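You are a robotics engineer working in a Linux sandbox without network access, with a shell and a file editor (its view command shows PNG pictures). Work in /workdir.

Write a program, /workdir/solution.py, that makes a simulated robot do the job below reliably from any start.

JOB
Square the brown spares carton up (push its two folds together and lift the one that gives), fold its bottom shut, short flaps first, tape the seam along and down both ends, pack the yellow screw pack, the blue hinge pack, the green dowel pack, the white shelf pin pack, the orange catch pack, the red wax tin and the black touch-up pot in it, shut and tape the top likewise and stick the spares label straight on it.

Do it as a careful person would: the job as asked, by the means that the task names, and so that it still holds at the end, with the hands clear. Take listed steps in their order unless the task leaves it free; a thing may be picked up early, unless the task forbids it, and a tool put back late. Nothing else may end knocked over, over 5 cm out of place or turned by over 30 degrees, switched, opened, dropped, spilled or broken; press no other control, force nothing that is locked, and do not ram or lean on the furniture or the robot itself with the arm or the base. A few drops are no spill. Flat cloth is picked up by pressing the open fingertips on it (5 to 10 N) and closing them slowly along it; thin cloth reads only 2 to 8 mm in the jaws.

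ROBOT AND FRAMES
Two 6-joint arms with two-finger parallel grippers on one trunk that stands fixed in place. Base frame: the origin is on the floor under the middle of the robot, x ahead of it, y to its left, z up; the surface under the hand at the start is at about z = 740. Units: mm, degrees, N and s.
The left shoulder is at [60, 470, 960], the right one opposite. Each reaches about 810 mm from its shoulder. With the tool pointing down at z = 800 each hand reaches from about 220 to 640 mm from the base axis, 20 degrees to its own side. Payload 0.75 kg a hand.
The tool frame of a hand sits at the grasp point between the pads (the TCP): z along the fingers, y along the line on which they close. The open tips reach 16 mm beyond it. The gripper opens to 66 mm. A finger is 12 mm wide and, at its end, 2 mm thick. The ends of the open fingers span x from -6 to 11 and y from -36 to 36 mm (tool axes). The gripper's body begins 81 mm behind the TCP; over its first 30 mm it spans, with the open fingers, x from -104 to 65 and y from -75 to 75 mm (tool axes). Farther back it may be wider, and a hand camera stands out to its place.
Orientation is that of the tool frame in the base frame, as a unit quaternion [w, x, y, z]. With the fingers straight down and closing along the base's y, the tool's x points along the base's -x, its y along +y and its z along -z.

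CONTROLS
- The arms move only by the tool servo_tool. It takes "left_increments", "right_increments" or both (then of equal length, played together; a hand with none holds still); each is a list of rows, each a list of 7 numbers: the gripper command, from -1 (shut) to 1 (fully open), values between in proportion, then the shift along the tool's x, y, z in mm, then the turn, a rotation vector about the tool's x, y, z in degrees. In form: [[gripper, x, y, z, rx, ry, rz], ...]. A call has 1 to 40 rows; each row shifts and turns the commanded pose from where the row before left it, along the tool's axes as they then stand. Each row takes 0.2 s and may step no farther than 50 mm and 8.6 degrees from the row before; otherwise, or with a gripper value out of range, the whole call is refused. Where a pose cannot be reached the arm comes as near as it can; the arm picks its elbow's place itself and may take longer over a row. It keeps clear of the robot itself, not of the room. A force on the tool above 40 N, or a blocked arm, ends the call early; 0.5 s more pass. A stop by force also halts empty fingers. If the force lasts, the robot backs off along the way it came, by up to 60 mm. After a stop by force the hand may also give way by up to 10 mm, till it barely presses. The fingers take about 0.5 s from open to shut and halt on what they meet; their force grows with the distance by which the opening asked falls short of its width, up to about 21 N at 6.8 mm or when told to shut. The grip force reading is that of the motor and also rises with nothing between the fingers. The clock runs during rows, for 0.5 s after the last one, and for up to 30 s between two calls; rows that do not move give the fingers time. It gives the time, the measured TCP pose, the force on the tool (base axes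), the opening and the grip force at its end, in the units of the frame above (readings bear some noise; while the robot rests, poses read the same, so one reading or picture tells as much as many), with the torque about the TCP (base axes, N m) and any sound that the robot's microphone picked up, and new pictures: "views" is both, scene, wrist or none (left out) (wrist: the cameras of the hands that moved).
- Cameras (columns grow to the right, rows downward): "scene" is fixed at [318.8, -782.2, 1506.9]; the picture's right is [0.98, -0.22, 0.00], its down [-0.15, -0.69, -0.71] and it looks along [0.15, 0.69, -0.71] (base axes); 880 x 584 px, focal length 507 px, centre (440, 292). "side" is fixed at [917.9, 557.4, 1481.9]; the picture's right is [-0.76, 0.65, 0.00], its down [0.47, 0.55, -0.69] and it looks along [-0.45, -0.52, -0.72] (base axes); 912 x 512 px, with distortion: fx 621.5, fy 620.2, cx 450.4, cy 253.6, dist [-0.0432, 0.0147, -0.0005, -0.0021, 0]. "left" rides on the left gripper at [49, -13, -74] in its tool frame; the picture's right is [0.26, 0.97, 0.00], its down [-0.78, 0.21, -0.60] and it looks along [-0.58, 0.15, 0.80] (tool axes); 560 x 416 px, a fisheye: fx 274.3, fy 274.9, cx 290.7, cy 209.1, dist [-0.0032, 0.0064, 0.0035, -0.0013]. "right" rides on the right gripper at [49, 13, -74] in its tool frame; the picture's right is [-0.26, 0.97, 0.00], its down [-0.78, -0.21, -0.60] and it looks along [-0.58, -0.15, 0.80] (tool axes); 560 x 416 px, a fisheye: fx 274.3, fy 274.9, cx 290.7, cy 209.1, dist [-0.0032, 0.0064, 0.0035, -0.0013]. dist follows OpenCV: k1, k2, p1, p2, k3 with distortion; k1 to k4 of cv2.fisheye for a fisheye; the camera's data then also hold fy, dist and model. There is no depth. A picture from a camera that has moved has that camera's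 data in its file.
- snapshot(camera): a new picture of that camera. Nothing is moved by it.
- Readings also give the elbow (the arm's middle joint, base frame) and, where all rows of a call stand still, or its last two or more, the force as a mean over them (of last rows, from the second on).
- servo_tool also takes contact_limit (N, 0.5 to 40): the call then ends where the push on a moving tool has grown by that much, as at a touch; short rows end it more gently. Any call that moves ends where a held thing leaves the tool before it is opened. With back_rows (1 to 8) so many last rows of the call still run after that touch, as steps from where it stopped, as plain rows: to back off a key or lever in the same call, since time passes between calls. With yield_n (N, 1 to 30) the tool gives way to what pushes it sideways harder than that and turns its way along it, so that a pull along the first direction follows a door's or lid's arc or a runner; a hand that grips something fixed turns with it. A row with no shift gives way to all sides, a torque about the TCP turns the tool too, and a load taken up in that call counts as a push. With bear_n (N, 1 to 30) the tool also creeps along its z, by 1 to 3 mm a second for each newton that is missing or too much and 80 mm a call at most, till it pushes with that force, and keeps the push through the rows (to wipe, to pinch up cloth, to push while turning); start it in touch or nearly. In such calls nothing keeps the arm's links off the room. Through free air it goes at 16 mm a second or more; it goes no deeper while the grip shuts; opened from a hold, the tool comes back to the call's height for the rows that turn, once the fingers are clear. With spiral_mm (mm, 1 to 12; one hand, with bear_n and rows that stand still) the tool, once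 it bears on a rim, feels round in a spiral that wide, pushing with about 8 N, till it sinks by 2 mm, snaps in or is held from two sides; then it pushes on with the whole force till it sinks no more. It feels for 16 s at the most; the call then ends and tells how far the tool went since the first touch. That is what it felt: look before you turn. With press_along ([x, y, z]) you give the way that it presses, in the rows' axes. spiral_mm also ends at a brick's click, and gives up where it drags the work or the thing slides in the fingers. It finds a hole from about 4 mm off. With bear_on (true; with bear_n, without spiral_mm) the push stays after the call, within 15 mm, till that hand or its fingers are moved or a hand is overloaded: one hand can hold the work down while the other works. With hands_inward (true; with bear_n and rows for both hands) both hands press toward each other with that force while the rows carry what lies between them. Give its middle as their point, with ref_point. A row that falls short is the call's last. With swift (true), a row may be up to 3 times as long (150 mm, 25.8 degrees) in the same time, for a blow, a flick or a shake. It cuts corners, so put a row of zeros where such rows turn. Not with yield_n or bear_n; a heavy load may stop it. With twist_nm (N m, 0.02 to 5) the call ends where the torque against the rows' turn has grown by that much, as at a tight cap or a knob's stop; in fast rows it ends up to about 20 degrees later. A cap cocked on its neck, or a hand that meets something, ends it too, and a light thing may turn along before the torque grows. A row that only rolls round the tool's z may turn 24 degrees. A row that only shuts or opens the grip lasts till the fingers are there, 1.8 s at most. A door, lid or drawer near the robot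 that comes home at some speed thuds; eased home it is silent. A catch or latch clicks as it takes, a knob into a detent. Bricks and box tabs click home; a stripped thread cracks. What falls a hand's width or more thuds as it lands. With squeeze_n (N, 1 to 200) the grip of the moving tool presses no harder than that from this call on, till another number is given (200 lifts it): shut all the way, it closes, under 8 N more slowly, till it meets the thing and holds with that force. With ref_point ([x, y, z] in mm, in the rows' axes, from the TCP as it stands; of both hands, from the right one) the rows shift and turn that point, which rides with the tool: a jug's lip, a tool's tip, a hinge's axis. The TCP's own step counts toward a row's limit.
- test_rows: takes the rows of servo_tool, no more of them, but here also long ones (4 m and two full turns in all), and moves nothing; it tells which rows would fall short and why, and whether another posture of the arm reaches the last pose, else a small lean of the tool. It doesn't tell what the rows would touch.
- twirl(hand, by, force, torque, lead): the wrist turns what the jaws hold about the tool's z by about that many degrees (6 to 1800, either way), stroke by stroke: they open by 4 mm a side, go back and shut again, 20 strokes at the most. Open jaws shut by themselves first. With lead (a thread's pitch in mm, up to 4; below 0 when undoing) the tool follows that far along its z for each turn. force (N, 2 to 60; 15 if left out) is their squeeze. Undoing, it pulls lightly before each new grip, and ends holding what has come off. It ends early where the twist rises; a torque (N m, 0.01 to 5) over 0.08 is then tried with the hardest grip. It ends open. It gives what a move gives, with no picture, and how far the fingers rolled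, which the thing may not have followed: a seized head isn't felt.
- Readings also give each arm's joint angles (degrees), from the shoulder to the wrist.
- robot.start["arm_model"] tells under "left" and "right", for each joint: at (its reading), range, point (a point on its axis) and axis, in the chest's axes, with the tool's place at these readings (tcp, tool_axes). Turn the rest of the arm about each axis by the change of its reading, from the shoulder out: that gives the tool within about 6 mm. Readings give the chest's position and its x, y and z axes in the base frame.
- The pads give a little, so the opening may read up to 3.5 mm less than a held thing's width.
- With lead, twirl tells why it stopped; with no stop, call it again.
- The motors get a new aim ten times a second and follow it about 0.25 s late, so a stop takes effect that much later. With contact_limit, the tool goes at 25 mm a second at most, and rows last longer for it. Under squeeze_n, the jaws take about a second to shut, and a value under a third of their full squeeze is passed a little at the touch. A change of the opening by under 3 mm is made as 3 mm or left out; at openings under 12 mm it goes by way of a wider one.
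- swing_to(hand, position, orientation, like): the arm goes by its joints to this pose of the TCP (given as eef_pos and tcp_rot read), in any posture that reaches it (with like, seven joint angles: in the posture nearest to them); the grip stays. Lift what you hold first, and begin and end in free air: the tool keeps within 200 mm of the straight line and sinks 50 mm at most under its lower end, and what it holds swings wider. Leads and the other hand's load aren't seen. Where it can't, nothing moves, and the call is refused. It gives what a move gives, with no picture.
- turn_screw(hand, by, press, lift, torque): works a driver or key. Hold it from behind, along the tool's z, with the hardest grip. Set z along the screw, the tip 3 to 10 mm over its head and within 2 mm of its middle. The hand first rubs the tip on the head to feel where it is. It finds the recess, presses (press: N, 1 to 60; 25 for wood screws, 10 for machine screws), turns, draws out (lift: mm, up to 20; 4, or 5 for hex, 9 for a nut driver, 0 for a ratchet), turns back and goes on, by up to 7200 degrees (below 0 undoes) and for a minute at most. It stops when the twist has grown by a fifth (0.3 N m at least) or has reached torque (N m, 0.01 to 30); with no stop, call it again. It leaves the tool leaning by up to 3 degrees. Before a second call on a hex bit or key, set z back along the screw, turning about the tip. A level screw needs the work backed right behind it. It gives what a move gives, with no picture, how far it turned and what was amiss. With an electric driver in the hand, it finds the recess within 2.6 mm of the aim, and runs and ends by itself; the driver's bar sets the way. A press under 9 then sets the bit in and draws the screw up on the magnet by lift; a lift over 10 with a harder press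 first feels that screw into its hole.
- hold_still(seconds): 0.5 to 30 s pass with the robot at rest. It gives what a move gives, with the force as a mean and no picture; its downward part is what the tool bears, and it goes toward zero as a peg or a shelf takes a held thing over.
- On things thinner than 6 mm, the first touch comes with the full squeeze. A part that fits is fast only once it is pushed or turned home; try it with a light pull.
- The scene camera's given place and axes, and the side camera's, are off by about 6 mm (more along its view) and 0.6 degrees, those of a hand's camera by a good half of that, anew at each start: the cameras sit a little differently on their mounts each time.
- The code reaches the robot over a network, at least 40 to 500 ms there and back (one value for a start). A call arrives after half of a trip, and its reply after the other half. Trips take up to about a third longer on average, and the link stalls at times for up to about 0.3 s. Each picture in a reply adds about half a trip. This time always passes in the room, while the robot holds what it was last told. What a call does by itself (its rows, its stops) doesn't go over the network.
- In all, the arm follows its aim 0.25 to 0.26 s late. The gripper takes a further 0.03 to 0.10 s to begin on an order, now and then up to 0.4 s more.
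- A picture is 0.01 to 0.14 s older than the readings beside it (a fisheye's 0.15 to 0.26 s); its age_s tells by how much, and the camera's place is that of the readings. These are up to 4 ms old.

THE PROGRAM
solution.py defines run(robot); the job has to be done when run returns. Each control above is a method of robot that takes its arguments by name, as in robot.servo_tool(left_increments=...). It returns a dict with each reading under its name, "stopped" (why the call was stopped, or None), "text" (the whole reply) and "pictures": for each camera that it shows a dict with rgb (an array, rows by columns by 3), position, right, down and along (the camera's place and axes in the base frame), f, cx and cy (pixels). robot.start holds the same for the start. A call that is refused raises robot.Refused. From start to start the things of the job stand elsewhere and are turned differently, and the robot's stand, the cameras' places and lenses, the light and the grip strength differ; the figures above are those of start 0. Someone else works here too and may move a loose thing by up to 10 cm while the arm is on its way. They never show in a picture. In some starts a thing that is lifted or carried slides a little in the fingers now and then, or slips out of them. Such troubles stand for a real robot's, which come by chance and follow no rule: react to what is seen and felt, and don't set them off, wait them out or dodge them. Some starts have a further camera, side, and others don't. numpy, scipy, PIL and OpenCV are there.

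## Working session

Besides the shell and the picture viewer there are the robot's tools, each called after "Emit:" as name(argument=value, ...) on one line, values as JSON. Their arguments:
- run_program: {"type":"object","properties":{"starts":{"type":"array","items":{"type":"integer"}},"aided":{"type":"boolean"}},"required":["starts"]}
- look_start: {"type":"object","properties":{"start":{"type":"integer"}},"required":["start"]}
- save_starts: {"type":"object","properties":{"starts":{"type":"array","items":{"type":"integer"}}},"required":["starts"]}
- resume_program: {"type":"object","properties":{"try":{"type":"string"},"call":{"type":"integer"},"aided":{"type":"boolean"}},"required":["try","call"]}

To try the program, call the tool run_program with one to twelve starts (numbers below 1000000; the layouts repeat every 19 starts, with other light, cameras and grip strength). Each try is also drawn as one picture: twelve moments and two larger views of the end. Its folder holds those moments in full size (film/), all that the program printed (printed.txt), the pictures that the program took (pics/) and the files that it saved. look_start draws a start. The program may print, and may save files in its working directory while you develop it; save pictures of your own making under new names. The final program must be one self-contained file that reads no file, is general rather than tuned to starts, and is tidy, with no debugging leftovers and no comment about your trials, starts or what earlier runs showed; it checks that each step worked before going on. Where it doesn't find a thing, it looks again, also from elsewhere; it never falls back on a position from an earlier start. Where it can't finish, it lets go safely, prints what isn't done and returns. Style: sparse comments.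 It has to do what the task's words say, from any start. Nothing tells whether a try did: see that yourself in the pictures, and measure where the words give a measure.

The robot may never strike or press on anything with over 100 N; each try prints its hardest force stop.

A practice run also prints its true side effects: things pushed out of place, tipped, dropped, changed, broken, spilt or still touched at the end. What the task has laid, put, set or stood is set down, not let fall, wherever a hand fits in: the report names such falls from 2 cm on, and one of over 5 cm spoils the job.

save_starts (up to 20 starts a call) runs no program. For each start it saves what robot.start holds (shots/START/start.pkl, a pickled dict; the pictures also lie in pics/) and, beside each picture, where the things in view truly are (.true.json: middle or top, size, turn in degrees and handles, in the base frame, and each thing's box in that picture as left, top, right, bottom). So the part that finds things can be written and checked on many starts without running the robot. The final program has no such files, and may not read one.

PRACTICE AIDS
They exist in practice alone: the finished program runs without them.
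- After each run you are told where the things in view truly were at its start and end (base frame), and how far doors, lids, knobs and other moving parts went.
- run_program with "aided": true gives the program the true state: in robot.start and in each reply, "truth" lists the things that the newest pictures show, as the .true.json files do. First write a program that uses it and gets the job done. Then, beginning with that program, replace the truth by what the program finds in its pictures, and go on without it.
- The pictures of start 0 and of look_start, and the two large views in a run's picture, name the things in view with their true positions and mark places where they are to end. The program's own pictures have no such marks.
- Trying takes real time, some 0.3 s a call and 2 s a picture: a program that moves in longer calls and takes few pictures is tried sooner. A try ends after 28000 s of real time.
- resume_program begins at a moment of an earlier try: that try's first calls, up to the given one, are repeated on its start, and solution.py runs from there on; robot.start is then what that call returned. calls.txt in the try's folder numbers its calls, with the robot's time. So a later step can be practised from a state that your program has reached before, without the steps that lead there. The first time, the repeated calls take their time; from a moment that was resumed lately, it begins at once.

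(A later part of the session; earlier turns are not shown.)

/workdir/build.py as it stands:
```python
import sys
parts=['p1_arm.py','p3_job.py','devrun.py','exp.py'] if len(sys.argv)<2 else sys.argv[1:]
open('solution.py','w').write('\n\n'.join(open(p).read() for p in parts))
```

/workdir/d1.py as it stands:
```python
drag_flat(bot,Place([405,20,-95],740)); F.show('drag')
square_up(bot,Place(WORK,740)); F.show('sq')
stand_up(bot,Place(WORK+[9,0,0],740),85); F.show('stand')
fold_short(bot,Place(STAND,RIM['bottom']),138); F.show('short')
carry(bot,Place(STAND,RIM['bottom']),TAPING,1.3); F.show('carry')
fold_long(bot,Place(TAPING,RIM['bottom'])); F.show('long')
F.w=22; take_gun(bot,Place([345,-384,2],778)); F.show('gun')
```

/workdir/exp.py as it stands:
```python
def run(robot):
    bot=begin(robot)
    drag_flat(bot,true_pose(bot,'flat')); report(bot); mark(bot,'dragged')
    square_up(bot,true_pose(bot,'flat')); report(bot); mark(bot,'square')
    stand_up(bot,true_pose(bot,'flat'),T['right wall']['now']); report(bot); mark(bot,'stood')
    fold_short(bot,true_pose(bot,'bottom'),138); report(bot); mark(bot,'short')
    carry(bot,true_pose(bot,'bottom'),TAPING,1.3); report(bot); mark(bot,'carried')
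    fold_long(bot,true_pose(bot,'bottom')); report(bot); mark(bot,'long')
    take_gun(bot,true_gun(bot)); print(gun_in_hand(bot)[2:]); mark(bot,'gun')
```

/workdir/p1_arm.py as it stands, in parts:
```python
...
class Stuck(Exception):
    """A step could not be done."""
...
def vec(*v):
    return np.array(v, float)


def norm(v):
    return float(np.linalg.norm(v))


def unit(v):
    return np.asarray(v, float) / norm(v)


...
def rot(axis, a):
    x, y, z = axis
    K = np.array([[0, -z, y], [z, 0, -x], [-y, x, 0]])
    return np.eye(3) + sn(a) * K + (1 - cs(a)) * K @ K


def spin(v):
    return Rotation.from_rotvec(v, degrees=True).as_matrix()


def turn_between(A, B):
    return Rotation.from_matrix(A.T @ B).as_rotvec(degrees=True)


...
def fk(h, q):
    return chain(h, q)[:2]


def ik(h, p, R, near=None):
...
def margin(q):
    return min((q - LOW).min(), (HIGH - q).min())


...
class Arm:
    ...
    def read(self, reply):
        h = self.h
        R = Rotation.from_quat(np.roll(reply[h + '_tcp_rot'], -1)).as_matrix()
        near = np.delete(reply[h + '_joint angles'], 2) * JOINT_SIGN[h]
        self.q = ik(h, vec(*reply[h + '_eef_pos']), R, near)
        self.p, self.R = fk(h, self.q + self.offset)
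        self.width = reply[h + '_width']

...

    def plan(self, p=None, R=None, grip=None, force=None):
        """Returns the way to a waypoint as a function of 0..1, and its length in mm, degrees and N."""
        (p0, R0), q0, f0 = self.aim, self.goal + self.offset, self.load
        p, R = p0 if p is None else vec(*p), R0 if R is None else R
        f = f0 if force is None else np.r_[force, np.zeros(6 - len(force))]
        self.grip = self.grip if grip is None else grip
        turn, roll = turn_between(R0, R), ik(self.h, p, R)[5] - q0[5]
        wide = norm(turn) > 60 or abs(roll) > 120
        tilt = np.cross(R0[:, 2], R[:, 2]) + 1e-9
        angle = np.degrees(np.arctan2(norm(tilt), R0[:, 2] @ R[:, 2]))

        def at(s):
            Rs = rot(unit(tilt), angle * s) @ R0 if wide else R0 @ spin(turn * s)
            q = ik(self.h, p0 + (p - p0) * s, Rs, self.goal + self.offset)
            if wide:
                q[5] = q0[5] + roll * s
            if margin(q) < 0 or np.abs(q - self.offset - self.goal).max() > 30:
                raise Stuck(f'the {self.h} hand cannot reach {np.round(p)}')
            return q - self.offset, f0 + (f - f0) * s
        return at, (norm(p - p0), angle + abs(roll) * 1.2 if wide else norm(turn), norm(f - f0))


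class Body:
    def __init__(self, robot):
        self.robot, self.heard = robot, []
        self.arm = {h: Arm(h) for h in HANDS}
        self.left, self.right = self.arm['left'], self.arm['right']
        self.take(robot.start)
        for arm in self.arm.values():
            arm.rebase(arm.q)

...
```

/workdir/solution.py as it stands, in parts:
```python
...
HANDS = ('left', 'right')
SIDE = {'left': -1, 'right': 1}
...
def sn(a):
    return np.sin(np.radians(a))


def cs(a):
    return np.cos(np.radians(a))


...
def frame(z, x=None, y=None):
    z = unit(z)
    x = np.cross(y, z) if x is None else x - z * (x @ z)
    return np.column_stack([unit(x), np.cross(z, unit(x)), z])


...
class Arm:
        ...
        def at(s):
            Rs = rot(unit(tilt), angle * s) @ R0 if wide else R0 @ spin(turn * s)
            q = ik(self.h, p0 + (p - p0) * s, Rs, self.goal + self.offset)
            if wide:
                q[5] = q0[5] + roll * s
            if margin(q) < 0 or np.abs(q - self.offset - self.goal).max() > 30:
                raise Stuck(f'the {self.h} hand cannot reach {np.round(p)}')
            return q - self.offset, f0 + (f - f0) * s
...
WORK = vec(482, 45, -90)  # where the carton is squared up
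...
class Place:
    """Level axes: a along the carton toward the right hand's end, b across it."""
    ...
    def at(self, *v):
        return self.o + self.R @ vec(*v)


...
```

```bash
cd /workdir; cat core.py; cat old/an2.py
```

```text
import numpy as np,pickle,glob
from scipy.spatial.transform import Rotation as Rot
from kin import unit,rot,q2R,R2q,frame
np.set_printoptions(precision=1,suppress=True,linewidth=200)
X,Y,Z=np.eye(3); HANDS=('left','right')
SH={'left':np.array([60,470,960.]),'right':np.array([60,-470,960.])}
SIGN={'left':np.array([-1,1,1,-1,1,-1.]),'right':np.ones(6)}
LO=np.array([-175,-104,2,-175,-105,-175.]);HI=np.array([175,70,178,175,126,175.])
UP,FORE,HAND,KINK=305.86,300.0,199.7,11.23
def sn(a): return np.sin(np.radians(a))
def cs(a): return np.cos(np.radians(a))
def fk(h,q):
    A=rot(Z,q[0]); t=q[1]+KINK; e=q[1]+q[2]
    w=SH[h]+A@[UP*sn(t)+FORE*sn(e),0,UP*cs(t)+FORE*cs(e)]
    R=A@rot(Y,e)@rot(Z,q[3])@rot(Y,q[4])@rot(Z,q[5])
    return w+R[:,2]*HAND,R
def ik(h,p,R,near=None):
    w=p-R[:,2]*HAND-SH[h]; az=np.degrees(np.arctan2(w[1],w[0])); r=np.hypot(w[0],w[1])
    c=(w@w-UP*UP-FORE*FORE)/(2*UP*FORE); e=np.arccos(np.clip(c,-1,1))
    q2=np.degrees(np.arctan2(r,w[2])-np.arctan2(FORE*np.sin(e),UP+FORE*np.cos(e)))-KINK; q4=np.degrees(e)+KINK
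    if c>1: q4=-(c-1)*1000
    M=(rot(Z,az)@rot(Y,q2+q4)).T@R
    q=np.r_[az,q2,q4,np.degrees([np.arctan2(M[1,2],M[0,2]),np.arccos(np.clip(M[2,2],-1,1)),np.arctan2(M[2,1],-M[2,0])])]
    if near is None: return q
    f=q*[1,1,1,1,-1,1]+[0,0,0,180,0,180]
    for k in(q,f): k[3:]=near[3:]+(k[3:]-near[3:]+180)%360-180
    return min((q,f),key=lambda k:np.abs(k-near).sum())
def margin(q): return min((q-LO).min(),(HI-q).min(),q[2]-KINK-8)
def tool(az=0,lean=0,roll=0): return rot(Z,az)@rot(Y,180-lean)@rot(Z,roll)
def rv(A,B): return Rot.from_matrix(A.T@B).as_rotvec(degrees=True)
def spin(v): return Rot.from_rotvec(v,degrees=True).as_matrix()
GIVE=np.array([0.78,0.27,0.24,0.9,0.8,1.5]); DRAG=np.array([0.2,0.48,0.42,0.05,0.05,0.35]); SAG=np.array([0,0.155,0.24,0.3,0.3,0])
def jac(h,q):
    A=rot(Z,q[0]); t=q[1]+KINK; e=q[1]+q[2]; el=SH[h]+A@[UP*sn(t),0,UP*cs(t)]; w=el+A@[FORE*sn(e),0,FORE*cs(e)]
    B=A@rot(Y,e); C=B@rot(Z,q[3]); D=C@rot(Y,q[4]); ax=np.array([Z,A[:,1],A[:,1],B[:,2],C[:,1],D[:,2]])
    return np.r_[np.cross(ax,w+D[:,2]*HAND-np.array([SH[h],SH[h],el,w,w,w])).T/1000,ax.T]
def weight(h,q):
    J=jac(h,q); R=fk(h,q)[1]; g=-8*Z; t=J.T@np.r_[g,np.cross(R@[-0.015,0,-0.11],g)]
    return t+[0,3.2*sn(q[1]+KINK)+1.05*sn(q[1]+q[2]),1.05*sn(q[1]+q[2]),0,0,0]
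class Arm:
    def __init__(s,h): s.h=h; s.dq=np.zeros(6); s.grip=1.; s.load=np.zeros(6); s.way=np.zeros(6); s.trim=np.zeros(6); s.drag=DRAG.copy()
    def read(s,r):
        h=s.h; s.q=ik(h,np.array(r[h+'_eef_pos']),q2R(r[h+'_tcp_rot']),np.array(r[h+'_joint angles'])[[0,1,3,4,5,6]]*SIGN[h])
        s.p,s.R=fk(h,s.q+s.dq); s.F=np.array(r.get(h+'_mean force',r[h+'_contact_force'])); s.w=r[h+'_width']
    def rebase(s): s.qc=s.q.copy(); s.qn=s.q.copy(); s.free=s.q.copy(); s.load=np.zeros(6); s.way=np.zeros(6); s.trim=np.zeros(6)
    @property
    def aim(s): return fk(s.h,s.qn+s.dq)
    def row(s,q,load):
        free=q+GIVE*(jac(s.h,q+s.dq).T@load); s.way=np.clip(s.way+(free-s.free)/0.15,-1,1); s.qn=q; s.free=free
        qc=free+s.drag*s.way-SAG*weight(s.h,q)+s.trim
        (pa,Ra),(pb,Rb)=fk(s.h,s.qc),fk(s.h,qc); s.qc=qc
        return [float(s.grip),*map(float,Ra.T@(pb-pa)),*map(float,rv(Ra,Rb))]
STATE=('free','qc','qn','grip','dq','load','way','trim','drag')
class Bot:
    def __init__(s,robot):
        s.r=robot; s.heard=[]; s.log=[]; s.arm={h:Arm(h) for h in HANDS}; s.L,s.R=s.arm['left'],s.arm['right']; s.T={}; s.now={}; s.take(robot.start)
        for a in s.arm.values(): a.rebase()
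    def take(s,r):
        if 'left_eef_pos' in r:
            s.last=r
            if r.get('heard'): s.heard.append(r['heard'])
            for a in s.arm.values(): a.read(r)
        if r.get('pictures') and 'truth' in r:
            s.now={t['name'].replace('brown spares carton ','').replace('brown spares ',''):t for t in r['truth']}; s.T.update(s.now)
        return r
    def note(s): s.log.append((s.last['t'],{h:{k:np.copy(getattr(m,k)) for k in STATE} for h,m in s.arm.items()},dict(s.T)))
    def sync(s,h,p=None,R=None):
        a=s.arm[h]; q=a.q if p is None else ik(h,np.array(p,float),R)-a.dq; p,R=fk(h,q)
        s.take(s.r.swing_to(hand=h,position=p.tolist(),orientation=R2q(R),like=np.insert(q*SIGN[h],2,0).tolist())); a.rebase(); a.qc=q.copy(); a.qn=q.copy(); a.free=q.copy(); s.note()
    def go(s,step=30,turn=7,hold=0,**kw):
        "waypoints (p, R, grip, force); None or missing keeps the last value"
        paths={h:kw.pop(h) for h in HANDS if h in kw}
        paths={h:(v if isinstance(v,list) else [v]) for h,v in paths.items()}
        rows={h:[] for h in paths}
        for i in range(max(len(v) for v in paths.values())):
            k=1; seg={}
            for h,v in paths.items():
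                a=s.arm[h]; p,R,g,F=(tuple(v[min(i,len(v)-1)])+(None,)*3)[:4]; p0,R0=a.aim
                p=p0 if p is None else np.array(p,float); R=R0 if R is None else R
                F=a.load if F is None else np.r_[F,np.zeros(6-len(F))]
                if g is not None: a.grip=g
                t=rv(R0,R); k=max(k,int(np.ceil(max(np.linalg.norm(p-p0)/step,np.linalg.norm(t)/min(turn,7),np.linalg.norm(F-a.load)/4)))); seg[h]=(p0,R0,p,t,a.load,F)
            for h,(p0,R0,p,t,F0,F) in seg.items():
                a=s.arm[h]; bad=None
                for j in range(1,k+1):
                    q=ik(h,p0+(p-p0)*j/k,R0@spin(t*j/k),a.qn+a.dq)-a.dq
                    if margin(q)<0 or np.abs(q-a.qn).max()>30: bad=q
                    a.trim=a.trim*np.exp(-np.abs(q-a.qn).max()/15); rows[h].append(a.row(q,F0+(F-F0)*j/k))
                a.load=F
                if bad is not None: print('UNREACH',h,p,bad)
        for h in rows: rows[h]+=[[float(s.arm[h].grip),0,0,0,0,0,0]]*hold
        return s.send(rows,**kw)
    def send(s,rows,views=None,**kw):
        N=len(next(iter(rows.values())))
        for a in range(0,N,40):
            k=dict(kw)
            if views and a+40>=N: k['views']=views
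            r=s.take(s.r.servo_tool(**{h+'_increments':v[a:a+40] for h,v in rows.items()},**k))
            if r['stopped']:
                print('STOP',r['stopped'][:100])
                for h in (HANDS if 'its limit' in r['stopped'] else rows): s.arm[h].rebase()
            s.note()
            if r['stopped']: break
        return r
    def to(s,tol=1.2,tries=3,**kw):
        "go, then correct what friction left"
        views=kw.pop('views',None); arms=[s.arm[h] for h in HANDS if h in kw]; r=s.go(**kw)
        for i in range(tries):
            off=[a for a in arms if np.linalg.norm(a.aim[0]-a.p)>tol]
            if not off or r['stopped']: break
            for a in off: a.trim=np.clip(a.trim+a.qn-a.q,-2,2)
            r=s.send({a.h:[a.row(a.qn,a.load),[float(a.grip),0,0,0,0,0,0]] for a in off})
        if views: s.look(views)
        return r
    def snap(s,c): return s.take(s.r.snapshot(camera=c))['pictures'][c]
    def look(s,c):
        for k in c.split(','): s.snap(k)
    def st(s,tag='',hands='lr'):
        for h,a in s.arm.items():
            if h[0] in hands: print(tag,h[0],'t%.0f'%s.last['t'],'p',a.p,'e',a.p-a.aim[0],'F',a.F,'w',a.w)
    def ang(s):
        T=s.now; c=T.get('carton')
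        print('    ',c and (c['centre'],c['yaw'],c['tilt']),' '.join(''.join(w[0] for w in k.split())+':%.0f'%t['now'] for k,t in sorted(T.items()) if 'now' in t))
    def save(s): pickle.dump(s.log,open('log.pkl','wb'))
DQ0={'left':np.array([0.25,-0.05,-0.07,-1.2,0.2,-2.13])*SIGN['left'],'right':np.array([1.8,-0.09,0.24,-4.,-1.56,-2.18])}
def begin(robot,run=None):
    b=Bot(robot)
    if run:
        L=pickle.load(open(glob.glob(f'/workdir/runs/{run}*/log.pkl')[0],'rb')); i=min(range(len(L)),key=lambda i:abs(L[i][0]-robot.start['t'])); b.log=L[:i+1]
        for h,a in b.arm.items():
            if isinstance(L[i][1][h],dict): a.__dict__.update(L[i][1][h])
            else: a.qc,a.grip,a.dq=L[i][1][h]; a.qn=a.qc.copy(); a.free=a.qc.copy()
        b.T={**L[i][2],**b.T}
    else:
        for h,a in b.arm.items(): a.dq=DQ0[h]
    b.take(robot.start); return b
import sys,pickle
from cam import *
from dev import ik,SH
np.set_printoptions(precision=2,suppress=True,linewidth=220)
def skew(v): return np.array([[0,-v[2],v[1]],[v[2],0,-v[0]],[-v[1],v[0],0]])
for run in ['013_start0','013_start4']:
  start,out=pickle.load(open(f'runs/{run}/cal.pkl','rb')); Cp,CR,Cp0,CR0,P,cnt=pickle.load(open(f'runs/{run}/ba.pkl','rb'))
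  for mode in ['off','grav','grav+lash','grav+dir']:
    A_=[];B=[];W=[]
    for i,o in enumerate(out):
        if cnt[i+2]<45: continue
        h=o[0]; m=Model(start['arm_model'][h]); k=0 if h=='left' else 1
        r=o[1]; q=np.array(r[h+'_joint angles'])[m.idx]; p=np.array(r[h+'_eef_pos']); R=q2R(r[h+'_tcp_rot']); pf,Rf,PP,A=m.fk(q); c=Cp0[i+2]
        J=np.r_[np.cross(A,c-PP).T*np.pi/180,A.T]
        ms=[(1,0.8,(PP[1]+PP[2])/2),(2,0.7,(PP[2]+PP[4])/2),(4,0.9,p-R[:,2]*110-R[:,0]*15)]
        tq=np.array([sum(A[j]@np.cross((x-PP[j])/1000,[0,0,-9.8*w]) for jj,w,x in ms if max(jj,2 if jj==2 else jj)>=j or jj==4) for j in range(6)])
        e=np.r_[Cp[i+2]-c,Rot.from_matrix(CR[i+2]@CR0[i+2].T).as_rotvec(degrees=True)]
        a=np.zeros((6,7+24+12))
        a[:3,:3]=np.eye(3); a[:3,3:6]=-skew(c-[450,0,750])*np.pi/180; a[3:,3:6]=np.eye(3); a[:3,6]=(c-[450,0,750])/100
        a[:,7+12*k:13+12*k]=J; a[:3,13+12*k:16+12*k]=R; a[3:,16+12*k:19+12*k]=R
        if 'grav' in mode: a[:,31:37]=J*tq
        if 'lash' in mode: a[:,37:43]=J*np.tanh(tq/0.05)
        if 'dir' in mode: a[:,37:43]=J*np.tanh((ik(h,*o[3])-q)/0.2)
        w=np.r_[[1]*3,[5]*3]; A_.append(a*w[:,None]); B.append(e*w)
    A_=np.vstack(A_);B=np.concatenate(B); pr=np.diag(np.r_[[1/8]*3,[2]*3,1,([1/3]*6+[1/3]*3+[2]*3)*2,[1]*12])
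    x=np.linalg.lstsq(np.vstack([A_,pr]),np.r_[B,np.zeros(43)],rcond=None)[0]; r=(B-A_@x).reshape(-1,6)/w
    print(run,mode,'rms',r.std(0)); print('   gauge',x[:7],'L',x[7:19],'R',x[19:31]); print('   ',x[31:37],x[37:])
```

```bash
cd /workdir; cat runs/040_start0/solution.py; echo ------; cat runs/039_start0/solution.py; echo -----; cat runs/038_start0/solution.py; echo ----;  cat runs/040_start0/printed.txt | cut -c1-220; cat runs/038_start0/printed.txt | cut -c1-220
```

```text
import sys; sys.path.insert(0,'/workdir')
from core import *
from c2 import *
def run(robot):
    b=begin(robot,'035')
    B=Box([377,-99,926.5],-44)
    def go(*a,views='scene',step=4,phi=40,**k): b.go(right=gunpose(B,*a,phi=phi,**k),step=step,turn=3,hold=2,views=views); gunstate(b,B)
    go(-75,14,5,(-1,-9),phi=43)
    RL=tool(-80,45)
    def L(z,F=0): return (B.at(20,62,z)-RL@[0,0,16],RL,-1,-Z*F)
    b.go(left=[(B.at(-60,200,120),RL,-1),L(60)],hold=1); b.go(left=[L(3),L(3,12)],step=8,hold=2)
    go(-110,14,0,(-2.5,-8)); go(-135,14,0,(-2.5,-2)); go(-175,14,0,(-2.5,0)); go(-180,0,0,(-2.5,-.5));go(-178,-15,0,(-2.2,-1));go(-172,-30,0,(-2,-1.5)); go(-165,-42,0,(-1.5,-2))
    b.look('side'); b.ang(); b.save()
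------
import sys; sys.path.insert(0,'/workdir')
from core import *
from c2 import *
def run(robot):
    b=begin(robot,'038')
    B=Box([377,-99,926.5],-44)
    def go(*a,views='scene',step=8,phi=50,**k): b.go(right=gunpose(B,*a,phi=phi,**k),step=step,turn=3,hold=2,views=views); gunstate(b,B)
    go(-160,-55,42); go(-165,0,25); go(-160,60,0); go(100,60,0,v=-150,step=15)
    RL=tool(-80,45)
    def L(z,F=0): return (B.at(20,62,z)-RL@[0,0,16],RL,-1,-Z*F)
    b.go(left=[L(3),L(80)],hold=1)
    b.sync('left',B.at(-215,0,20),tool(-44,55,180)); b.go(left=(None,None,1),hold=3,views='wrist')
    b.save()
-----
import sys; sys.path.insert(0,'/workdir')
from core import *
from c2 import *
def run(robot):
    b=begin(robot,'035')
    B=Box([377,-99,926.5],-44)
    def go(*a,views='scene',step=4,phi=50,**k): b.go(right=gunpose(B,*a,phi=phi,**k),step=step,turn=3,hold=2,views=views); gunstate(b,B)
    go(-75,14,17,(-1,-9),phi=56)
    RL=tool(-80,45)
    def L(z,F=0): return (B.at(20,62,z)-RL@[0,0,16],RL,-1,-Z*F)
    b.go(left=[(B.at(-60,200,120),RL,-1),L(60)],hold=1); b.go(left=[L(3),L(3,12)],step=8,hold=2); b.st('','l')
    go(-115,14,35,(-2.5,-6)); go(-128,13,42,(-2,-5)); go(-135,5,45,(1.5,-4.5)); go(-136,-15,45,(4,-2.5)); b.look('side'); go(-136,-35,45,(4,-2.5)); go(-136,-55,45,(4,-2.5))
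    b.look('side,left'); b.ang(); b.save()
----
  gun roller [-84.9   7.6  14.1] lam 4 oop 1 phi 42 twist -0 grip [-19.3   0.4  -5.5] w 21.9 F [-3.4  9.9  9.8] ['rip']
  gun roller [-143.2  -21.6    7. ] lam -5 oop -5 phi 44 twist -1 grip [-19.2  -0.5  -4.7] w 21.8 F [  2.6 -12.7 -14.1] ['rip']
  gun roller [-174.4  -17.2   19.6] lam -7 oop -4 phi 44 twist -1 grip [-19.1  -0.8  -4.4] w 21.8 F [  5.1 -12.1 -13.2] []
  gun roller [-216.3  -12.1   25.7] lam -7 oop -3 phi 44 twist -1 grip [-18.4  -0.6  -4.3] w 21.8 F [  6.5 -13.2 -14.7] ['snap']
  gun roller [-221.2  -13.3    8.9] lam -7 oop -4 phi 44 twist -1 grip [-19.3  -0.7  -3.6] w 21.8 F [-4.4 13.   4.5] []
  gun roller [-216.5  -11.5   -8. ] lam -7 oop -4 phi 44 twist -1 grip [-18.8  -0.6  -3.5] w 21.8 F [-5.1 14.1  3.5] []
  gun roller [-207.   -15.3  -26.1] lam -5 oop -4 phi 44 twist -0 grip [-19.3   0.4  -3.4] w 21.8 F [-6.2 13.9  3.2] []
  gun roller [-192.5  -13.6  -40.8] lam -4 oop -4 phi 44 twist -1 grip [-18.6  -0.4  -3.5] w 21.8 F [-6.3 13.8  2. ] []
     ([317.0, -162.0, 876.0], -44.0, 90) bbf:90 bw:90 fbf:90 lbf:90 rbf:90
  gun roller [-82.1  17.8  14.4] lam 16 oop 3 phi 53 twist 4 grip [-18.1  -0.4  -3. ] w 23.0 F [-3.6  7.7  8.8] ['rip']
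 l t451 p [434.9 -58.1 947.5] e [ 2.4 -0.9  6.7] F [ 3.3 -2.8 17.4] w 0.0
  gun roller [-177.2   -4.5  -13.7] lam 23 oop -1 phi 51 twist -3 grip [-19.3  -2.   -3.3] w 22.1 F [ 7.1 -6.8 -7.8] ['rip']
  gun roller [-178.5   -2.4  -16.9] lam 32 oop -1 phi 51 twist -3 grip [-20.2  -1.1  -3.2] w 22.1 F [ 16.1 -14.4 -13.1] []
  gun roller [-141.8   -1.2   -8.8] lam 41 oop -3 phi 51 twist -3 grip [-19.9  -1.2  -2.6] w 22.1 F [ 16.4 -13.9 -12. ] []
  gun roller [-135.6   -9.   -27.7] lam 42 oop -5 phi 54 twist -9 grip [-20.9  -1.4  -2.7] w 24.2 F [-17.2  14.1   1.8] ['snap']
  gun roller [-136.3   -7.7  -28.5] lam 43 oop -4 phi 55 twist -9 grip [-19.9  -0.3  -2.8] w 24.0 F [-14.3  10.3   5.5] ['rip, snap']
  gun roller [-136.2  -11.7  -56.2] lam 42 oop -5 phi 54 twist -8 grip [-20.7  -0.7  -2.8] w 23.8 F [-8.1  5.2  0.2] []
     ([317.0, -162.0, 876.0], -44.0, 90) bbf:90 bw:90 fbf:90 lbf:90 rbf:90
```

View /workdir/start0/pics/000_scene.png

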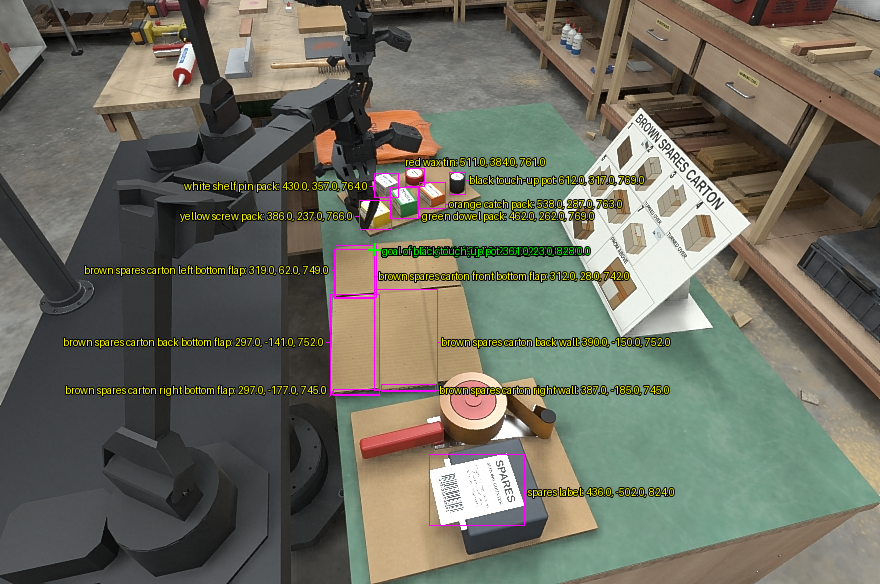

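View /workdir/start0/pics/000_side.png

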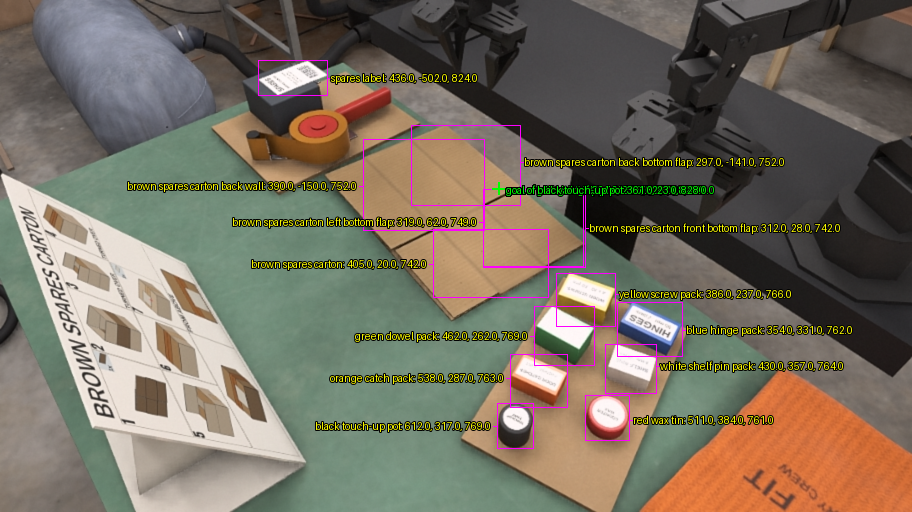

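```bash
cd /workdir; for r in 033 034 035 036; do echo "--- $r"; cat runs/${r}_start0/solution.py | tail -n +3;  cat runs/${r}_start0/printed.txt | cut -c1-200; done
```

```text
--- 033
from c2 import *
def run(robot):
    b=begin(robot,'032')
    B=Box([379,-98,926.5],-44)
    RR={'left':tool(-80,38),'right':tool(46,30)}
    def W(v,z,F=0): return {h:(B.at(0,-SIDE[h]*v,z)-RR[h]@[0,0,16],RR[h],-1,-Z*F) for h in HANDS}
    robot.hold_still(seconds=15)
    RL=tool(-44,35)
    def Ld(v,z,F=0): return (B.at(-70,v,z)-RL@[0,0,16],RL,1,-Z*F)
    b.L.trim*=0
    b.go(left=[W(38,10)['left'],W(45,90)['left'],Ld(10,90)],hold=2,views='scene'); b.ang()
    b.to(left=Ld(5,62),hold=2)
    b.go(left=[Ld(0,30,3),Ld(0,3,10)],step=6,hold=2,views='scene'); b.ang(); b.st()
    b.R.trim*=0
    b.go(right=[W(38,4)['right'],W(38,30)['right'],W(90,100)['right']],left=Ld(0,3,20),hold=2,views='scene'); b.ang(); b.st()
    def G(): t=b.T['red carton tape gun']; print('  gun',t['centre'],t['yaw'],t['tilt'],t['handles'],b.R.p,b.R.w)
    H=np.array([340,-384,777.]); R=tool(2,5,180)
    b.sync('right',H+[0,0,130],R); b.to(right=(H+[0,0,50],R,0.6),hold=2); b.to(right=(H,),step=10,hold=1)
    b.go(right=(None,None,-1),hold=4,views='scene'); G()
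    for d,l,f in (([10,0,60],15,2),([40,0,140],20,2),([90,0,210],15,2),([110,0,280],0,4.5)):
        b.go(right=(H+d,tool(2,l,180),-1,Z*f),step=10,turn=3,hold=1,views='scene'); G()
    b.go(right=[([430,-370,1120],tool(2,0,180)),(None,tool(-134,0,180))],step=15,turn=5,hold=2,views='scene'); G()
    b.go(right=gunpose(B,190,0,0),step=10,turn=3,hold=3,views='scene'); G(); b.st()
    b.look('side,right'); b.save()
     ([318.0, -161.0, 876.0], -44.0, 90) bbf:53 bw:90 fbf:90 lbf:90 lw:90 rbf:90
     ([317.0, -162.0, 876.0], -44.0, 90) bbf:90 bw:90 fbf:90 lbf:90 lw:90 rbf:90
 l t344 p [316.9 -46.1 947.9] e [-5.1 -3.1  5.2] F [-1.9  3.7 18.7] w 65.6
 r t344 p [ 342.7 -129.6  947.2] e [ 0.6 -0.5  2.8] F [ 3.5  0.4 16.4] w 0.0
     ([317.0, -162.0, 876.0], -44.0, 90) bbf:90 bw:90 fbf:90 lbf:90 lw:90 rbf:90
 l t346 p [317.  -46.  947.7] e [-5.  -3.   5.1] F [-3.1  2.1 29.2] w 65.6
 r t346 p [ 310.1 -167.8 1042.4] e [-0.8  0.7  2. ] F [ 1.4  0.2 -3.9] w 0.0
  gun [440.0, -364.0, 778.0] 2.0 0 [[347.0, -384.0, 778.0]] [ 339.7 -384.5  777.7] 21.8
  gun [452.0, -364.0, 812.0] 2.0 14 [[362.0, -384.0, 835.0]] [ 350.5 -384.7  836.5] 21.8
  gun [470.0, -364.0, 856.0] 2.0 35 [[394.0, -384.0, 910.0]] [ 378.8 -384.5  914.3] 21.8
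  gun [486.0, -365.0, 892.0] 1.0 62 [[443.0, -383.0, 975.0]] [ 428.4 -384.   985.6] 21.8
  gun [471.0, -366.0, 950.0] 1.0 83 [[460.0, -384.0, 1043.0]] [ 448.8 -384.4 1059.5] 21.8
  gun [423.0, -400.0, 1013.0] -131.0 84 [[417.0, -380.0, 1105.0]] [ 430.9 -370.2 1122.4] 21.8
  gun [569.0, -241.0, 1056.0] 45.0 114 [[530.0, -255.0, 1142.0]] [ 535.9 -251.6 1163.9] 21.8
 l t381 p [317.  -46.1 947.7] e [-5.1 -3.1  5.1] F [-2.7  2.6 28.3] w 65.6
 r t381 p [ 535.9 -251.6 1163.9] e [-0.7 -1.5  2.4] F [-15.1  -5.9 -14.3] w 21.8
--- 034
from c2 import *
def run(robot):
    b=begin(robot,'033')
    B=Box([377,-99,926.5],-44)
    def go(*a,views='scene',step=10,**k): b.go(right=gunpose(B,*a,**k),step=step,turn=3,hold=2,views=views); gunstate(b,B)
    go(190,0,0,phi=56); go(190,0,0); go(160,-48,2)
    b.to(right=gunpose(B,146,-48,2),hold=2,views='scene,right'); gunstate(b,B)
    go(136,-48,2,(-3,0),step=4,views='both')
    go(136,-25,2,(-3,0),step=4,views='both')
    go(136,0,4,(-3,0),step=4,views='both')
    go(130,13,8,(-2,-4),step=4,views='both')
    go(110,14,15,(0,-8),step=4,views='both')
    go(70,14,25,(0,-8),step=4,views='both')
    b.look('side'); b.ang(); b.save()
  gun roller [189.9 112.   29.5] lam 0 oop 29 phi 27 twist 0 grip [-17.5   2.  -10.4] w 21.8 F [ 7.1 12.8  2.2] []
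  gun roller [189.   -0.3   6.8] lam 0 oop 3 phi 28 twist -0 grip [-19.3   2.  -10.8] w 21.8 F [ -7.2 -15.  -16.1] []
  gun roller [159.    2.9 -46. ] lam 2 oop 3 phi 27 twist -0 grip [-18.6   1.6 -11.2] w 21.8 F [ 7.7 15.4  3.4] []
  gun roller [142.   -3.5 -44.1] lam 2 oop 2 phi 28 twist -0 grip [-18.3   1.9  -9.9] w 21.8 F [ -3.2  -6.9 -12.3] []
  gun roller [139.1  -0.9 -45.6] lam 3 oop 2 phi 27 twist 1 grip [-19.7   1.4 -10.7] w 21.9 F [6.9 8.6 0.1] []
  gun roller [139.4   1.2 -20.6] lam 4 oop 3 phi 27 twist 2 grip [-19.3   0.9 -10.1] w 21.9 F [ -1.6 -13.9 -13.7] []
  gun roller [138.4   2.    6.1] lam 6 oop 3 phi 27 twist 2 grip [-18.9   1.8 -10.7] w 21.9 F [ -1.2 -14.3 -14.9] []
  gun roller [136.2  -1.1  11. ] lam 10 oop 2 phi 28 twist 2 grip [-19.3   2.  -10. ] w 21.9 F [ 2.6 -2.  -7.1] []
  gun roller [135.7  -3.7   7.1] lam 18 oop 1 phi 27 twist 3 grip [-19.9   1.3  -9.7] w 22.2 F [ 5.5 15.1  6.4] []
  gun roller [90.8  7.9 20.5] lam 30 oop 4 phi 26 twist 6 grip [-20.4   2.   -9.1] w 22.9 F [ 2.9 -4.6 -1.1] []
     ([317.0, -162.0, 876.0], -44.0, 90) bbf:90 bw:90 fbf:90 lbf:90 lw:90
--- 035
from c2 import *
def run(robot):
    b=begin(robot,'034')
    B=Box([377,-99,926.5],-44)
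    RL=tool(-44,35)
    def Ld(v,z,F=0,a=-70): return (B.at(a,v,z)-RL@[0,0,16],RL,1,-Z*F)
    def go(*a,views='scene',step=6,**k):
        r=b.go(right=gunpose(B,*a,**k),step=step,turn=3,hold=2,views=views); gunstate(b,B)
        ex=[k for k in r if k not in robot.start]; print(ex,[r[k] for k in ex if k!='text' and 'force' not in k],b.last['right_ft_torque'])
    go(40,14,15,(0,-8))
    go(10,14,10,(0,-8))
    print(b.last['text'][:1500])
    b.go(left=[Ld(0,3),Ld(0,60)],hold=2,views='scene'); b.ang()
    b.go(left=[Ld(60,100,a=-150),Ld(200,120,a=-250)],hold=2,views='scene'); b.ang()
    go(-40,14,10,(0,-8)); go(-100,14,20,(0,-8)); b.ang(); b.look('side')
    print(list(b.now))
    b.save()
  gun roller [65.4  6.8 20.6] lam 21 oop 4 phi 26 twist 5 grip [-20.    1.8  -9.6] w 22.9 F [ 0.8 -3.3 -4.6] []
['left_mean force', 'right_mean force', "right joints allow a turn about the tool's z of", 'heard'] [[170.0, -180.0], 'rip'] [-0.19, -0.06, -0.05]
  gun roller [45.2 10.7 21. ] lam 17 oop 4 phi 26 twist 6 grip [-20.1   2.6  -9.5] w 22.7 F [ 1.2 -7.  -0.4] []
['left_mean force', 'right_mean force', "right joints allow a turn about the tool's z of", 'heard'] [[160.0, -180.0], 'rip'] [-0.7, -0.41, 0.03]
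t: 424.3
left_eef_pos: [316.8, -46.1, 946.1]
left_tcp_rot: [0.272, 0.337, 0.892, -0.127]
left_contact_force: [-1.4, 2.9, 28.7]
left_mean force: [-2.28, 2.18, 27.88]
left_ft_torque: [0.17, -0.06, 0.05]
left_width: 65.6
left_grip_force: 0.1
left_joint angles: [67.8, 25.7, 0.0, 82.7, -19.4, 40.3, 37.7]
left_elbow: [128.8, 300.0, 1203.9]
right_eef_pos: [376.8, -104.5, 1191.1]
right_tcp_rot: [0.25, -0.37, 0.894, 0.04]
right_contact_force: [-2.8, -5.0, 0.4]
right_mean force: [-4.01, -5.88, -0.4]
right_ft_torque: [-0.7, -0.41, 0.03]
right_width: 22.7
right_grip_force: 21.2
right_joint angles: [53.4, 11.4, 0.0, 54.4, -10.5, 86.8, 6.4]
right_elbow: [130.1, -374.9, 1242.0]
right joints allow a turn about the tool's z of: [160.0, -180.0]
chest position: [-0.4, 0.1, 960.1]
chest axes: [[1.0, 0.0, 0.0004], [0.0, 1.0, -0.0001], [-0.0004, 0.0001, 1.0]]
heard: rip
     ([317.0, -162.0, 876.0], -44.0, 90) bbf:90 bw:90 fbf:90 lbf:90 lw:90
     ([317.0, -162.0, 876.0], -44.0, 90) bbf:90 fbf:90 lbf:90 lw:90 rbf:90
  gun roller [-6.6 12.5 20.5] lam 16 oop 5 phi 26 twist 6 grip [-21.2   2.1  -8.1] w 22.7 F [  4.7 -11.1  -3.5] []
['left_mean force', 'right_mean force', "right joints allow a turn about the tool's z of", 'heard'] [[160.0, -180.0], 'rip, rip'] [-0.33, -0.28, 0.15]
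  gun roller [-74.1   9.1  20.9] lam 26 oop 3 phi 27 twist 6 grip [-21.1   2.   -7.3] w 22.7 F [-1.1  2.5  6.5] []
['left_mean force', 'right_mean force', "right joints allow a turn about the tool's z of", 'heard'] [[160.0, -190.0], 'rip, rip, rip'] [-0.58, -0.27, -0.08]
     ([317.0, -162.0, 876.0], -44.0, 90) bbf:90 bw:90 fbf:90 lbf:90 lw:90
['carton', 'yellow screw pack', 'inside', 'blue hinge pack', 'green dowel pack', 'white shelf pin pack', 'orange catch pack', 'red wax tin', 'black touch-up pot', 'spares label', 'red carton tape gun'
--- 036
from c2 import *
def run(robot):
    b=begin(robot,'034')
    B=Box([377,-99,926.5],-44)
    def go(*a,views='scene',step=4,**k): b.go(right=gunpose(B,*a,**k),step=step,turn=3,hold=2,views=views); gunstate(b,B)
    go(150,-70,0); go(130,-70,-2,(-1,0)); go(120,-58,-4,(-2,0)); go(110,-46,-6,(-2.5,0)); go(100,-34,-8,(-3,0)); go(90,-22,-10,(-3.5,0)); go(90,-5,-10,(-3.5,0))
    b.ang(); b.save()
  gun roller [147.3   0.8 -67.1] lam -0 oop 2 phi 28 twist -0 grip [-18.9   1.3  -9.9] w 21.8 F [ 5.3 15.   2.1] []
  gun roller [139.3   1.5 -67.7] lam -1 oop 3 phi 27 twist 1 grip [-19.1   1.3 -10.7] w 21.8 F [ 8.9 14.3  2.1] []
  gun roller [140.1   3.8 -55.4] lam 1 oop 4 phi 26 twist 4 grip [-19.5   2.2 -10.5] w 22.4 F [ -3.1 -12.  -12.1] []
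  gun roller [139.9   7.2 -47.2] lam 1 oop 5 phi 26 twist 6 grip [-20.6   2.9 -11.1] w 22.9 F [ -3.1 -12.5 -12.2] []
  gun roller [138.6   5.7 -36.6] lam -0 oop 4 phi 26 twist 6 grip [-20.3   2.2 -10.8] w 23.2 F [ -1.6 -12.6 -13.2] ['rip']
  gun roller [138.6   5.8 -26.6] lam -0 oop 4 phi 26 twist 8 grip [-20.6   1.9 -10.4] w 24.6 F [ -1.  -12.8 -14.1] ['rip']
  gun roller [139.5   3.7 -11. ] lam 0 oop 4 phi 26 twist 8 grip [-20.7   2.5 -10.6] w 25.0 F [ -1.3 -13.4 -15.4] ['rip']
     ([317.0, -162.0, 876.0], -44.0, 90) bbf:90 bw:90 fbf:90 lbf:90 lw:90
```

View /workdir/runs/038_start0/film.png

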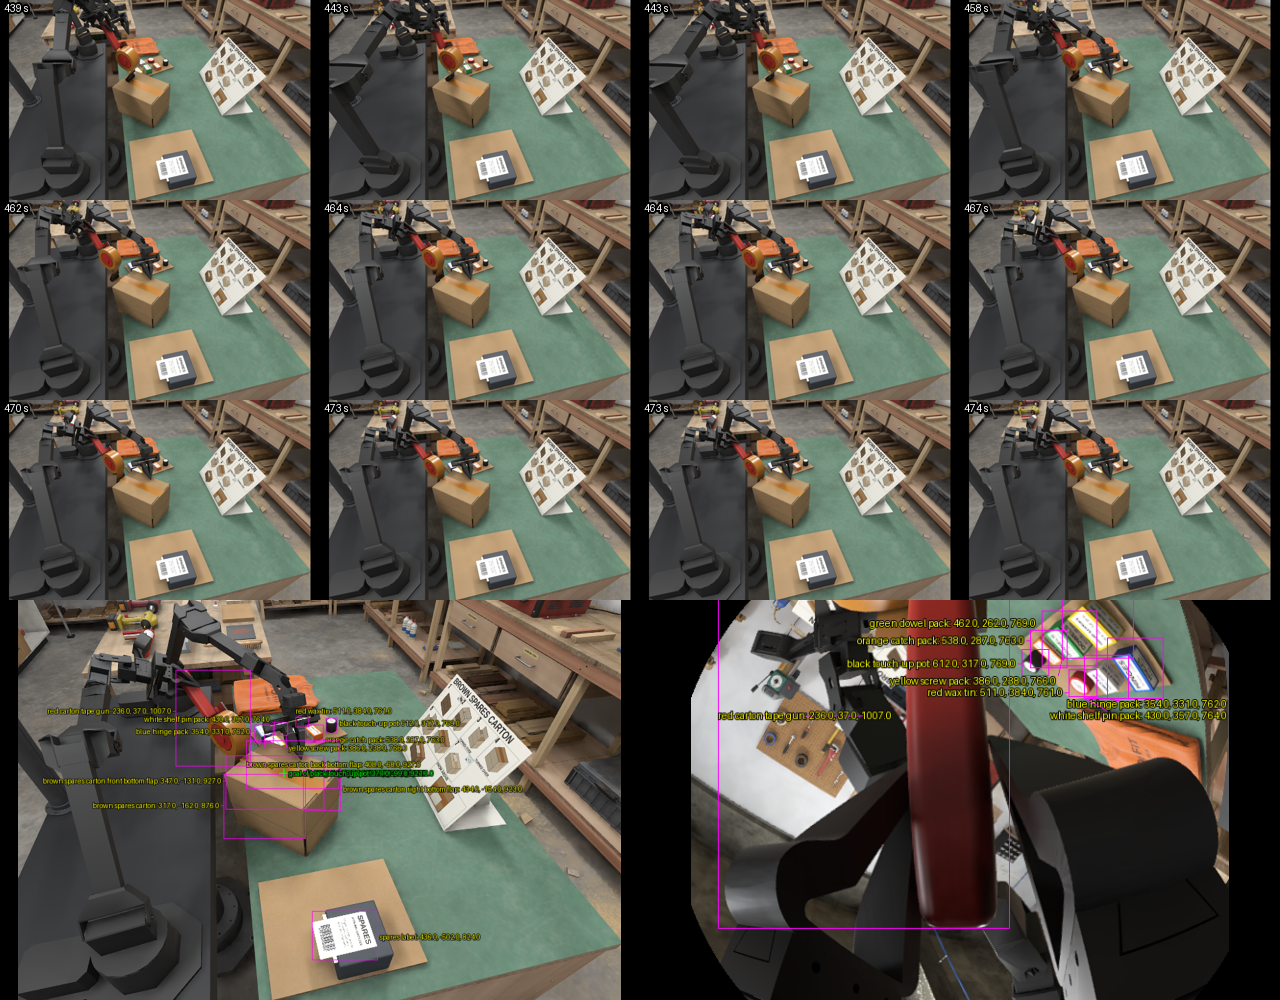

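```bash
cd /workdir; python - <<'E'
s=open('p1_arm.py').read()
a=s.index("    def plan(self"); b=s.index("class Body")
s=s[:a]+'''    def plan(self, p=None, R=None, grip=None, force=None):
        """Returns the way to a waypoint as a function of 0..1, and its length in mm, degrees and N."""
        (p0, R0), way, f0 = self.aim, [self.goal + self.offset], self.load
        p, R = p0 if p is None else vec(*p), R0 if R is None else R
        f = f0 if force is None else np.r_[force, np.zeros(6 - len(force))]
        self.grip = self.grip if grip is None else grip
        turn, roll = turn_between(R0, R), ik(self.h, p, R)[5] - way[0][5]
        wide = norm(turn) > 60 or abs(roll) > 120
        tilt = np.cross(R0[:, 2], R[:, 2]) + 1e-9
        angle = np.degrees(np.arctan2(norm(tilt), R0[:, 2] @ R[:, 2]))
        marks = np.linspace(0, 1, 2 + int(max(norm(p - p0) / 20, norm(turn) / 5, abs(roll) / 8)))
        for s in marks[1:]:
            q = ik(self.h, p0 + (p - p0) * s, rot(unit(tilt), angle * s) @ R0 if wide else R0 @ spin(turn * s), way[-1])
            if wide:
                q[5] = way[0][5] + roll * s
            if margin(q) < 0 or np.abs(q - way[-1]).max() > 35:
                raise Stuck(f'the {self.h} hand cannot reach {np.round(p)}')
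            way.append(q)
        poses = [fk(self.h, q)[1] for q in way]
        swept = max(norm(turn_between(A, B)) for A, B in zip(poses, poses[1:])) / marks[1]
        return (lambda s: (vec(*(np.interp(s, marks, j) for j in np.transpose(way))) - self.offset, f0 + (f - f0) * s),
                (norm(p - p0), swept, norm(f - f0)))


'''+s[b:]
open('p1_arm.py','w').write(s)
E
python build.py; python dry.py d1.py
```

```text
drag t14 n5 {'left': (24, array([-46.,  46.,  79.,   8.,  42., -26.]), array([454.,  86., 764.])), 'right': (14, array([ 46.,  27., 117., -16.,  24.,  40.]), array([ 362., -190.,  766.]))}
sq t65 n14 {'left': (20, array([-72.,  50.,  90.,  65.,  48., -30.]), array([345.,  34., 744.])), 'right': (24, array([ 40.,  46.,  71.,  81.,  44., -16.]), array([464.,  42., 912.]))}Traceback (most recent call last):
  File "/workdir/dry.py", line 24, in <module>
    exec(open(sys.argv[1]).read())
    ~~~~^^^^^^^^^^^^^^^^^^^^^^^^^^
  File "<string>", line 3, in <module>
  File "solution.py", line 344, in stand_up
    bot.go({h: (p + vec(-10, -40 * SIDE[h], 140), R, 1) for h, (p, R, _) in out.items()})
    ~~~~~~^^^^^^^^^^^^^^^^^^^^^^^^^^^^^^^^^^^^^^^^^^^^^^^^^^^^^^^^^^^^^^^^^^^^^^^^^^^^^^^
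  File "solution.py", line 228, in go
    plans = {h: self.arm[h].plan(*way.get(h, ())) for h in rows}
                ~~~~~~~~~~~~~~~~^^^^^^^^^^^^^^^^^
  File "solution.py", line 180, in plan
    raise Stuck(f'the {self.h} hand cannot reach {np.round(p)}')
Stuck: the right hand cannot reach [ 322. -127.  998.]
```

```bash
cd /workdir; cat runs/028_start0/solution.py | tail -n +3; cat runs/028_start0/printed.txt | cut -c1-200; cat runs/027_start0/solution.py | tail -n +3; cat > d0.py <<'E'
C=Place(WORK+[9,0,0],740)
for yaw in (-90,):
  Rc=rot(Z,yaw); R=frame(Rc@vec(0,cs(15),-sn(15)),y=-Rc[:,0])
  for h in HANDS:
    for d in (vec(0,0,0),vec(-10,-40*SIDE[h],140),vec(-10,0,140)):
      p=C.at(0,0,88.5)+Rc@vec(SIDE[h]*122,-26-133.5,30)+d; print(h,p,ik(h,p,R).round())
E
python dry.py d0.py
```

```text
from c2 import pinch
def run(robot):
    b=begin(robot,'025')
    R0=rot(Z,-91); c0=np.array([489,25,828.])
    def both(c,Rc,d=15,g=1,w0=30): return {h:(*pinch(h,c,Rc,15,w0,d),g) for h in HANDS}
    w=both(c0,R0,-25)
    for h in HANDS:
        sg=1 if h=='left' else -1
        b.go(**{h:[(b.arm[h].aim[0]+[0,30*sg,120],)]})
        b.sync(h,w[h][0]+[0,30*sg,130],w[h][1])
    b.to(**w,hold=2,views='scene'); b.st(); b.ang()
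    b.to(**both(c0,R0),step=8,hold=2,views='left,right'); b.st()
    b.go(**both(c0,R0,g=-1),hold=4,views='scene'); b.st(); b.ang()
    for c,a in (([489,25,850],0),([470,10,915],30),([410,0,915],60),([370,0,900],90),([370,0,882],90)):
        b.go(**both(c,rot(Y,a)@R0,g=-1),step=10,turn=4,hold=2,views='scene'); b.st(); b.ang()
    b.save()
 l t162 p [332.1 145.1 857.8] e [-0.5 -0.8 -0.2] F [0.  7.2 4.8] w 65.9
 r t162 p [328.8 -90.1 857.9] e [ 0.4  0.3 -0.1] F [-1.3 -8.1  4.1] w 65.9
     ([489.0, 32.0, 742.0], -91.0, 0) bbf:-0 fbf:-0 lbf:1 lw:85 rbf:-0 rw:85
 l t170 p [373.4 144.3 857.9] e [ 0.9 -0.9 -0.1] F [ 0.7 -1.5  2.7] w 65.9
 r t170 p [369.2 -90.6 858.9] e [0.8 0.5 0.9] F [-1.3 -0.9  3.5] w 65.9
 l t173 p [375.7 148.2 857.4] e [ 3.1  3.  -0.6] F [ 0.5 -1.4  2.8] w 2.7
 r t173 p [370.6 -91.8 858.1] e [ 2.2 -0.7  0.1] F [-0.8 -1.4  3.4] w 2.7
     ([491.0, 27.0, 742.0], -92.0, 0) bbf:-0 fbf:0 lbf:3 lw:89 rbf:1 rw:89
 l t175 p [373.2 149.2 875.7] e [ 0.7  3.9 -4.3] F [ 3.2 -6.9 -8.1] w 2.6
 r t175 p [369.6 -94.4 874.4] e [ 1.1 -3.2 -5.6] F [ 2.7  8.1 -7. ] w 2.7
     ([489.0, 24.0, 758.0], -92.0, 1) bbf:-0 fbf:0 lbf:1 lw:90 rbf:0 rw:90
 l t179 p [386.2 132.9 996.8] e [ 2.   2.7 -2.4] F [-0.9  1.7 -6.7] w 2.6
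 r t179 p [ 382.8 -108.6  998.2] e [ 2.2 -2.5 -3.1] F [-0.9 -2.1 -6.1] w 2.7
     ([427.0, 9.0, 837.0], -91.0, 31) bbf:-0 fbf:0 lbf:2 lw:90 rbf:1 rw:90
 l t182 p [ 378.4  123.6 1031.1] e [0.6 3.3 0.3] F [-8.1 10.8 -5.1] w 2.6
 r t182 p [ 378.1 -119.3 1034.7] e [ 2.4 -3.2  0.3] F [ -8.2 -10.8  -5.2] w 2.7
     ([336.0, -1.0, 872.0], -91.0, 60) bbf:-0 fbf:0 lbf:2 lw:90 rbf:1 rw:90
 l t186 p [ 402.   123.1 1016.9] e [2.  2.8 0.5] F [-14.   12.8  -6.4] w 2.6
 r t186 p [ 402.3 -119.6 1022. ] e [ 2.3 -3.5  1.5] F [-14.7 -13.2  -7.5] w 2.7
     ([286.0, -2.0, 900.0], -90.0, 90) bbf:-0 fbf:0 lbf:2 lw:90 rbf:0 rw:90
 l t188 p [403.2 123.3 998.4] e [ 3.2  3.1 -0. ] F [ 13.  -10.3   4. ] w 2.6
 r t188 p [ 403.6 -119.1 1001.1] e [ 3.6 -3.  -1.5] F [14.7 11.   4.3] w 2.7
     ([286.0, -1.0, 881.0], -90.0, 91) bbf:-0 fbf:0 lbf:2 lw:90 rbf:1 rw:90
from chk import hand
def run(robot):
    b=begin(robot,'026')
    R0=rot(Z,-91); c0=np.array([489,25,828.])
    def both(c,Rc,t,half,F=0,w0=40,g=1): return {h:(*hand(h,np.array(c,float),Rc,t,0,w0,half,-1),g,Rc[:,0]*F*sg) for h,sg in(('left',1),('right',-1))}
    for c,a in (([440,10,915],45),([425,-5,915],60),([410,-20,905],75),([400,-30,895],90)):
        b.go(**both(c,rot(Y,a)@R0,25,126,12),step=6,turn=3,hold=2,views='both'); b.st(); b.ang()
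    b.save()
left [331.5 167.  858.5] [ -75.   30.  128.   98.   71. -158.]
left [321.5 207.  998.5] [ -75.   -0.  135.   89.   69. -132.]
left [321.5 167.  998.5] [ -77.    6.  127.   87.   71. -130.]
right [331.5 -77.  858.5] [ 79.  38. 108. -91.  71. 145.]
right [ 321.5 -117.   998.5] [ 79.  13. 116. -85.  72. 127.]
right [321.5 -77.  998.5] [ 80.  19. 106. -83.  73. 123.]
```

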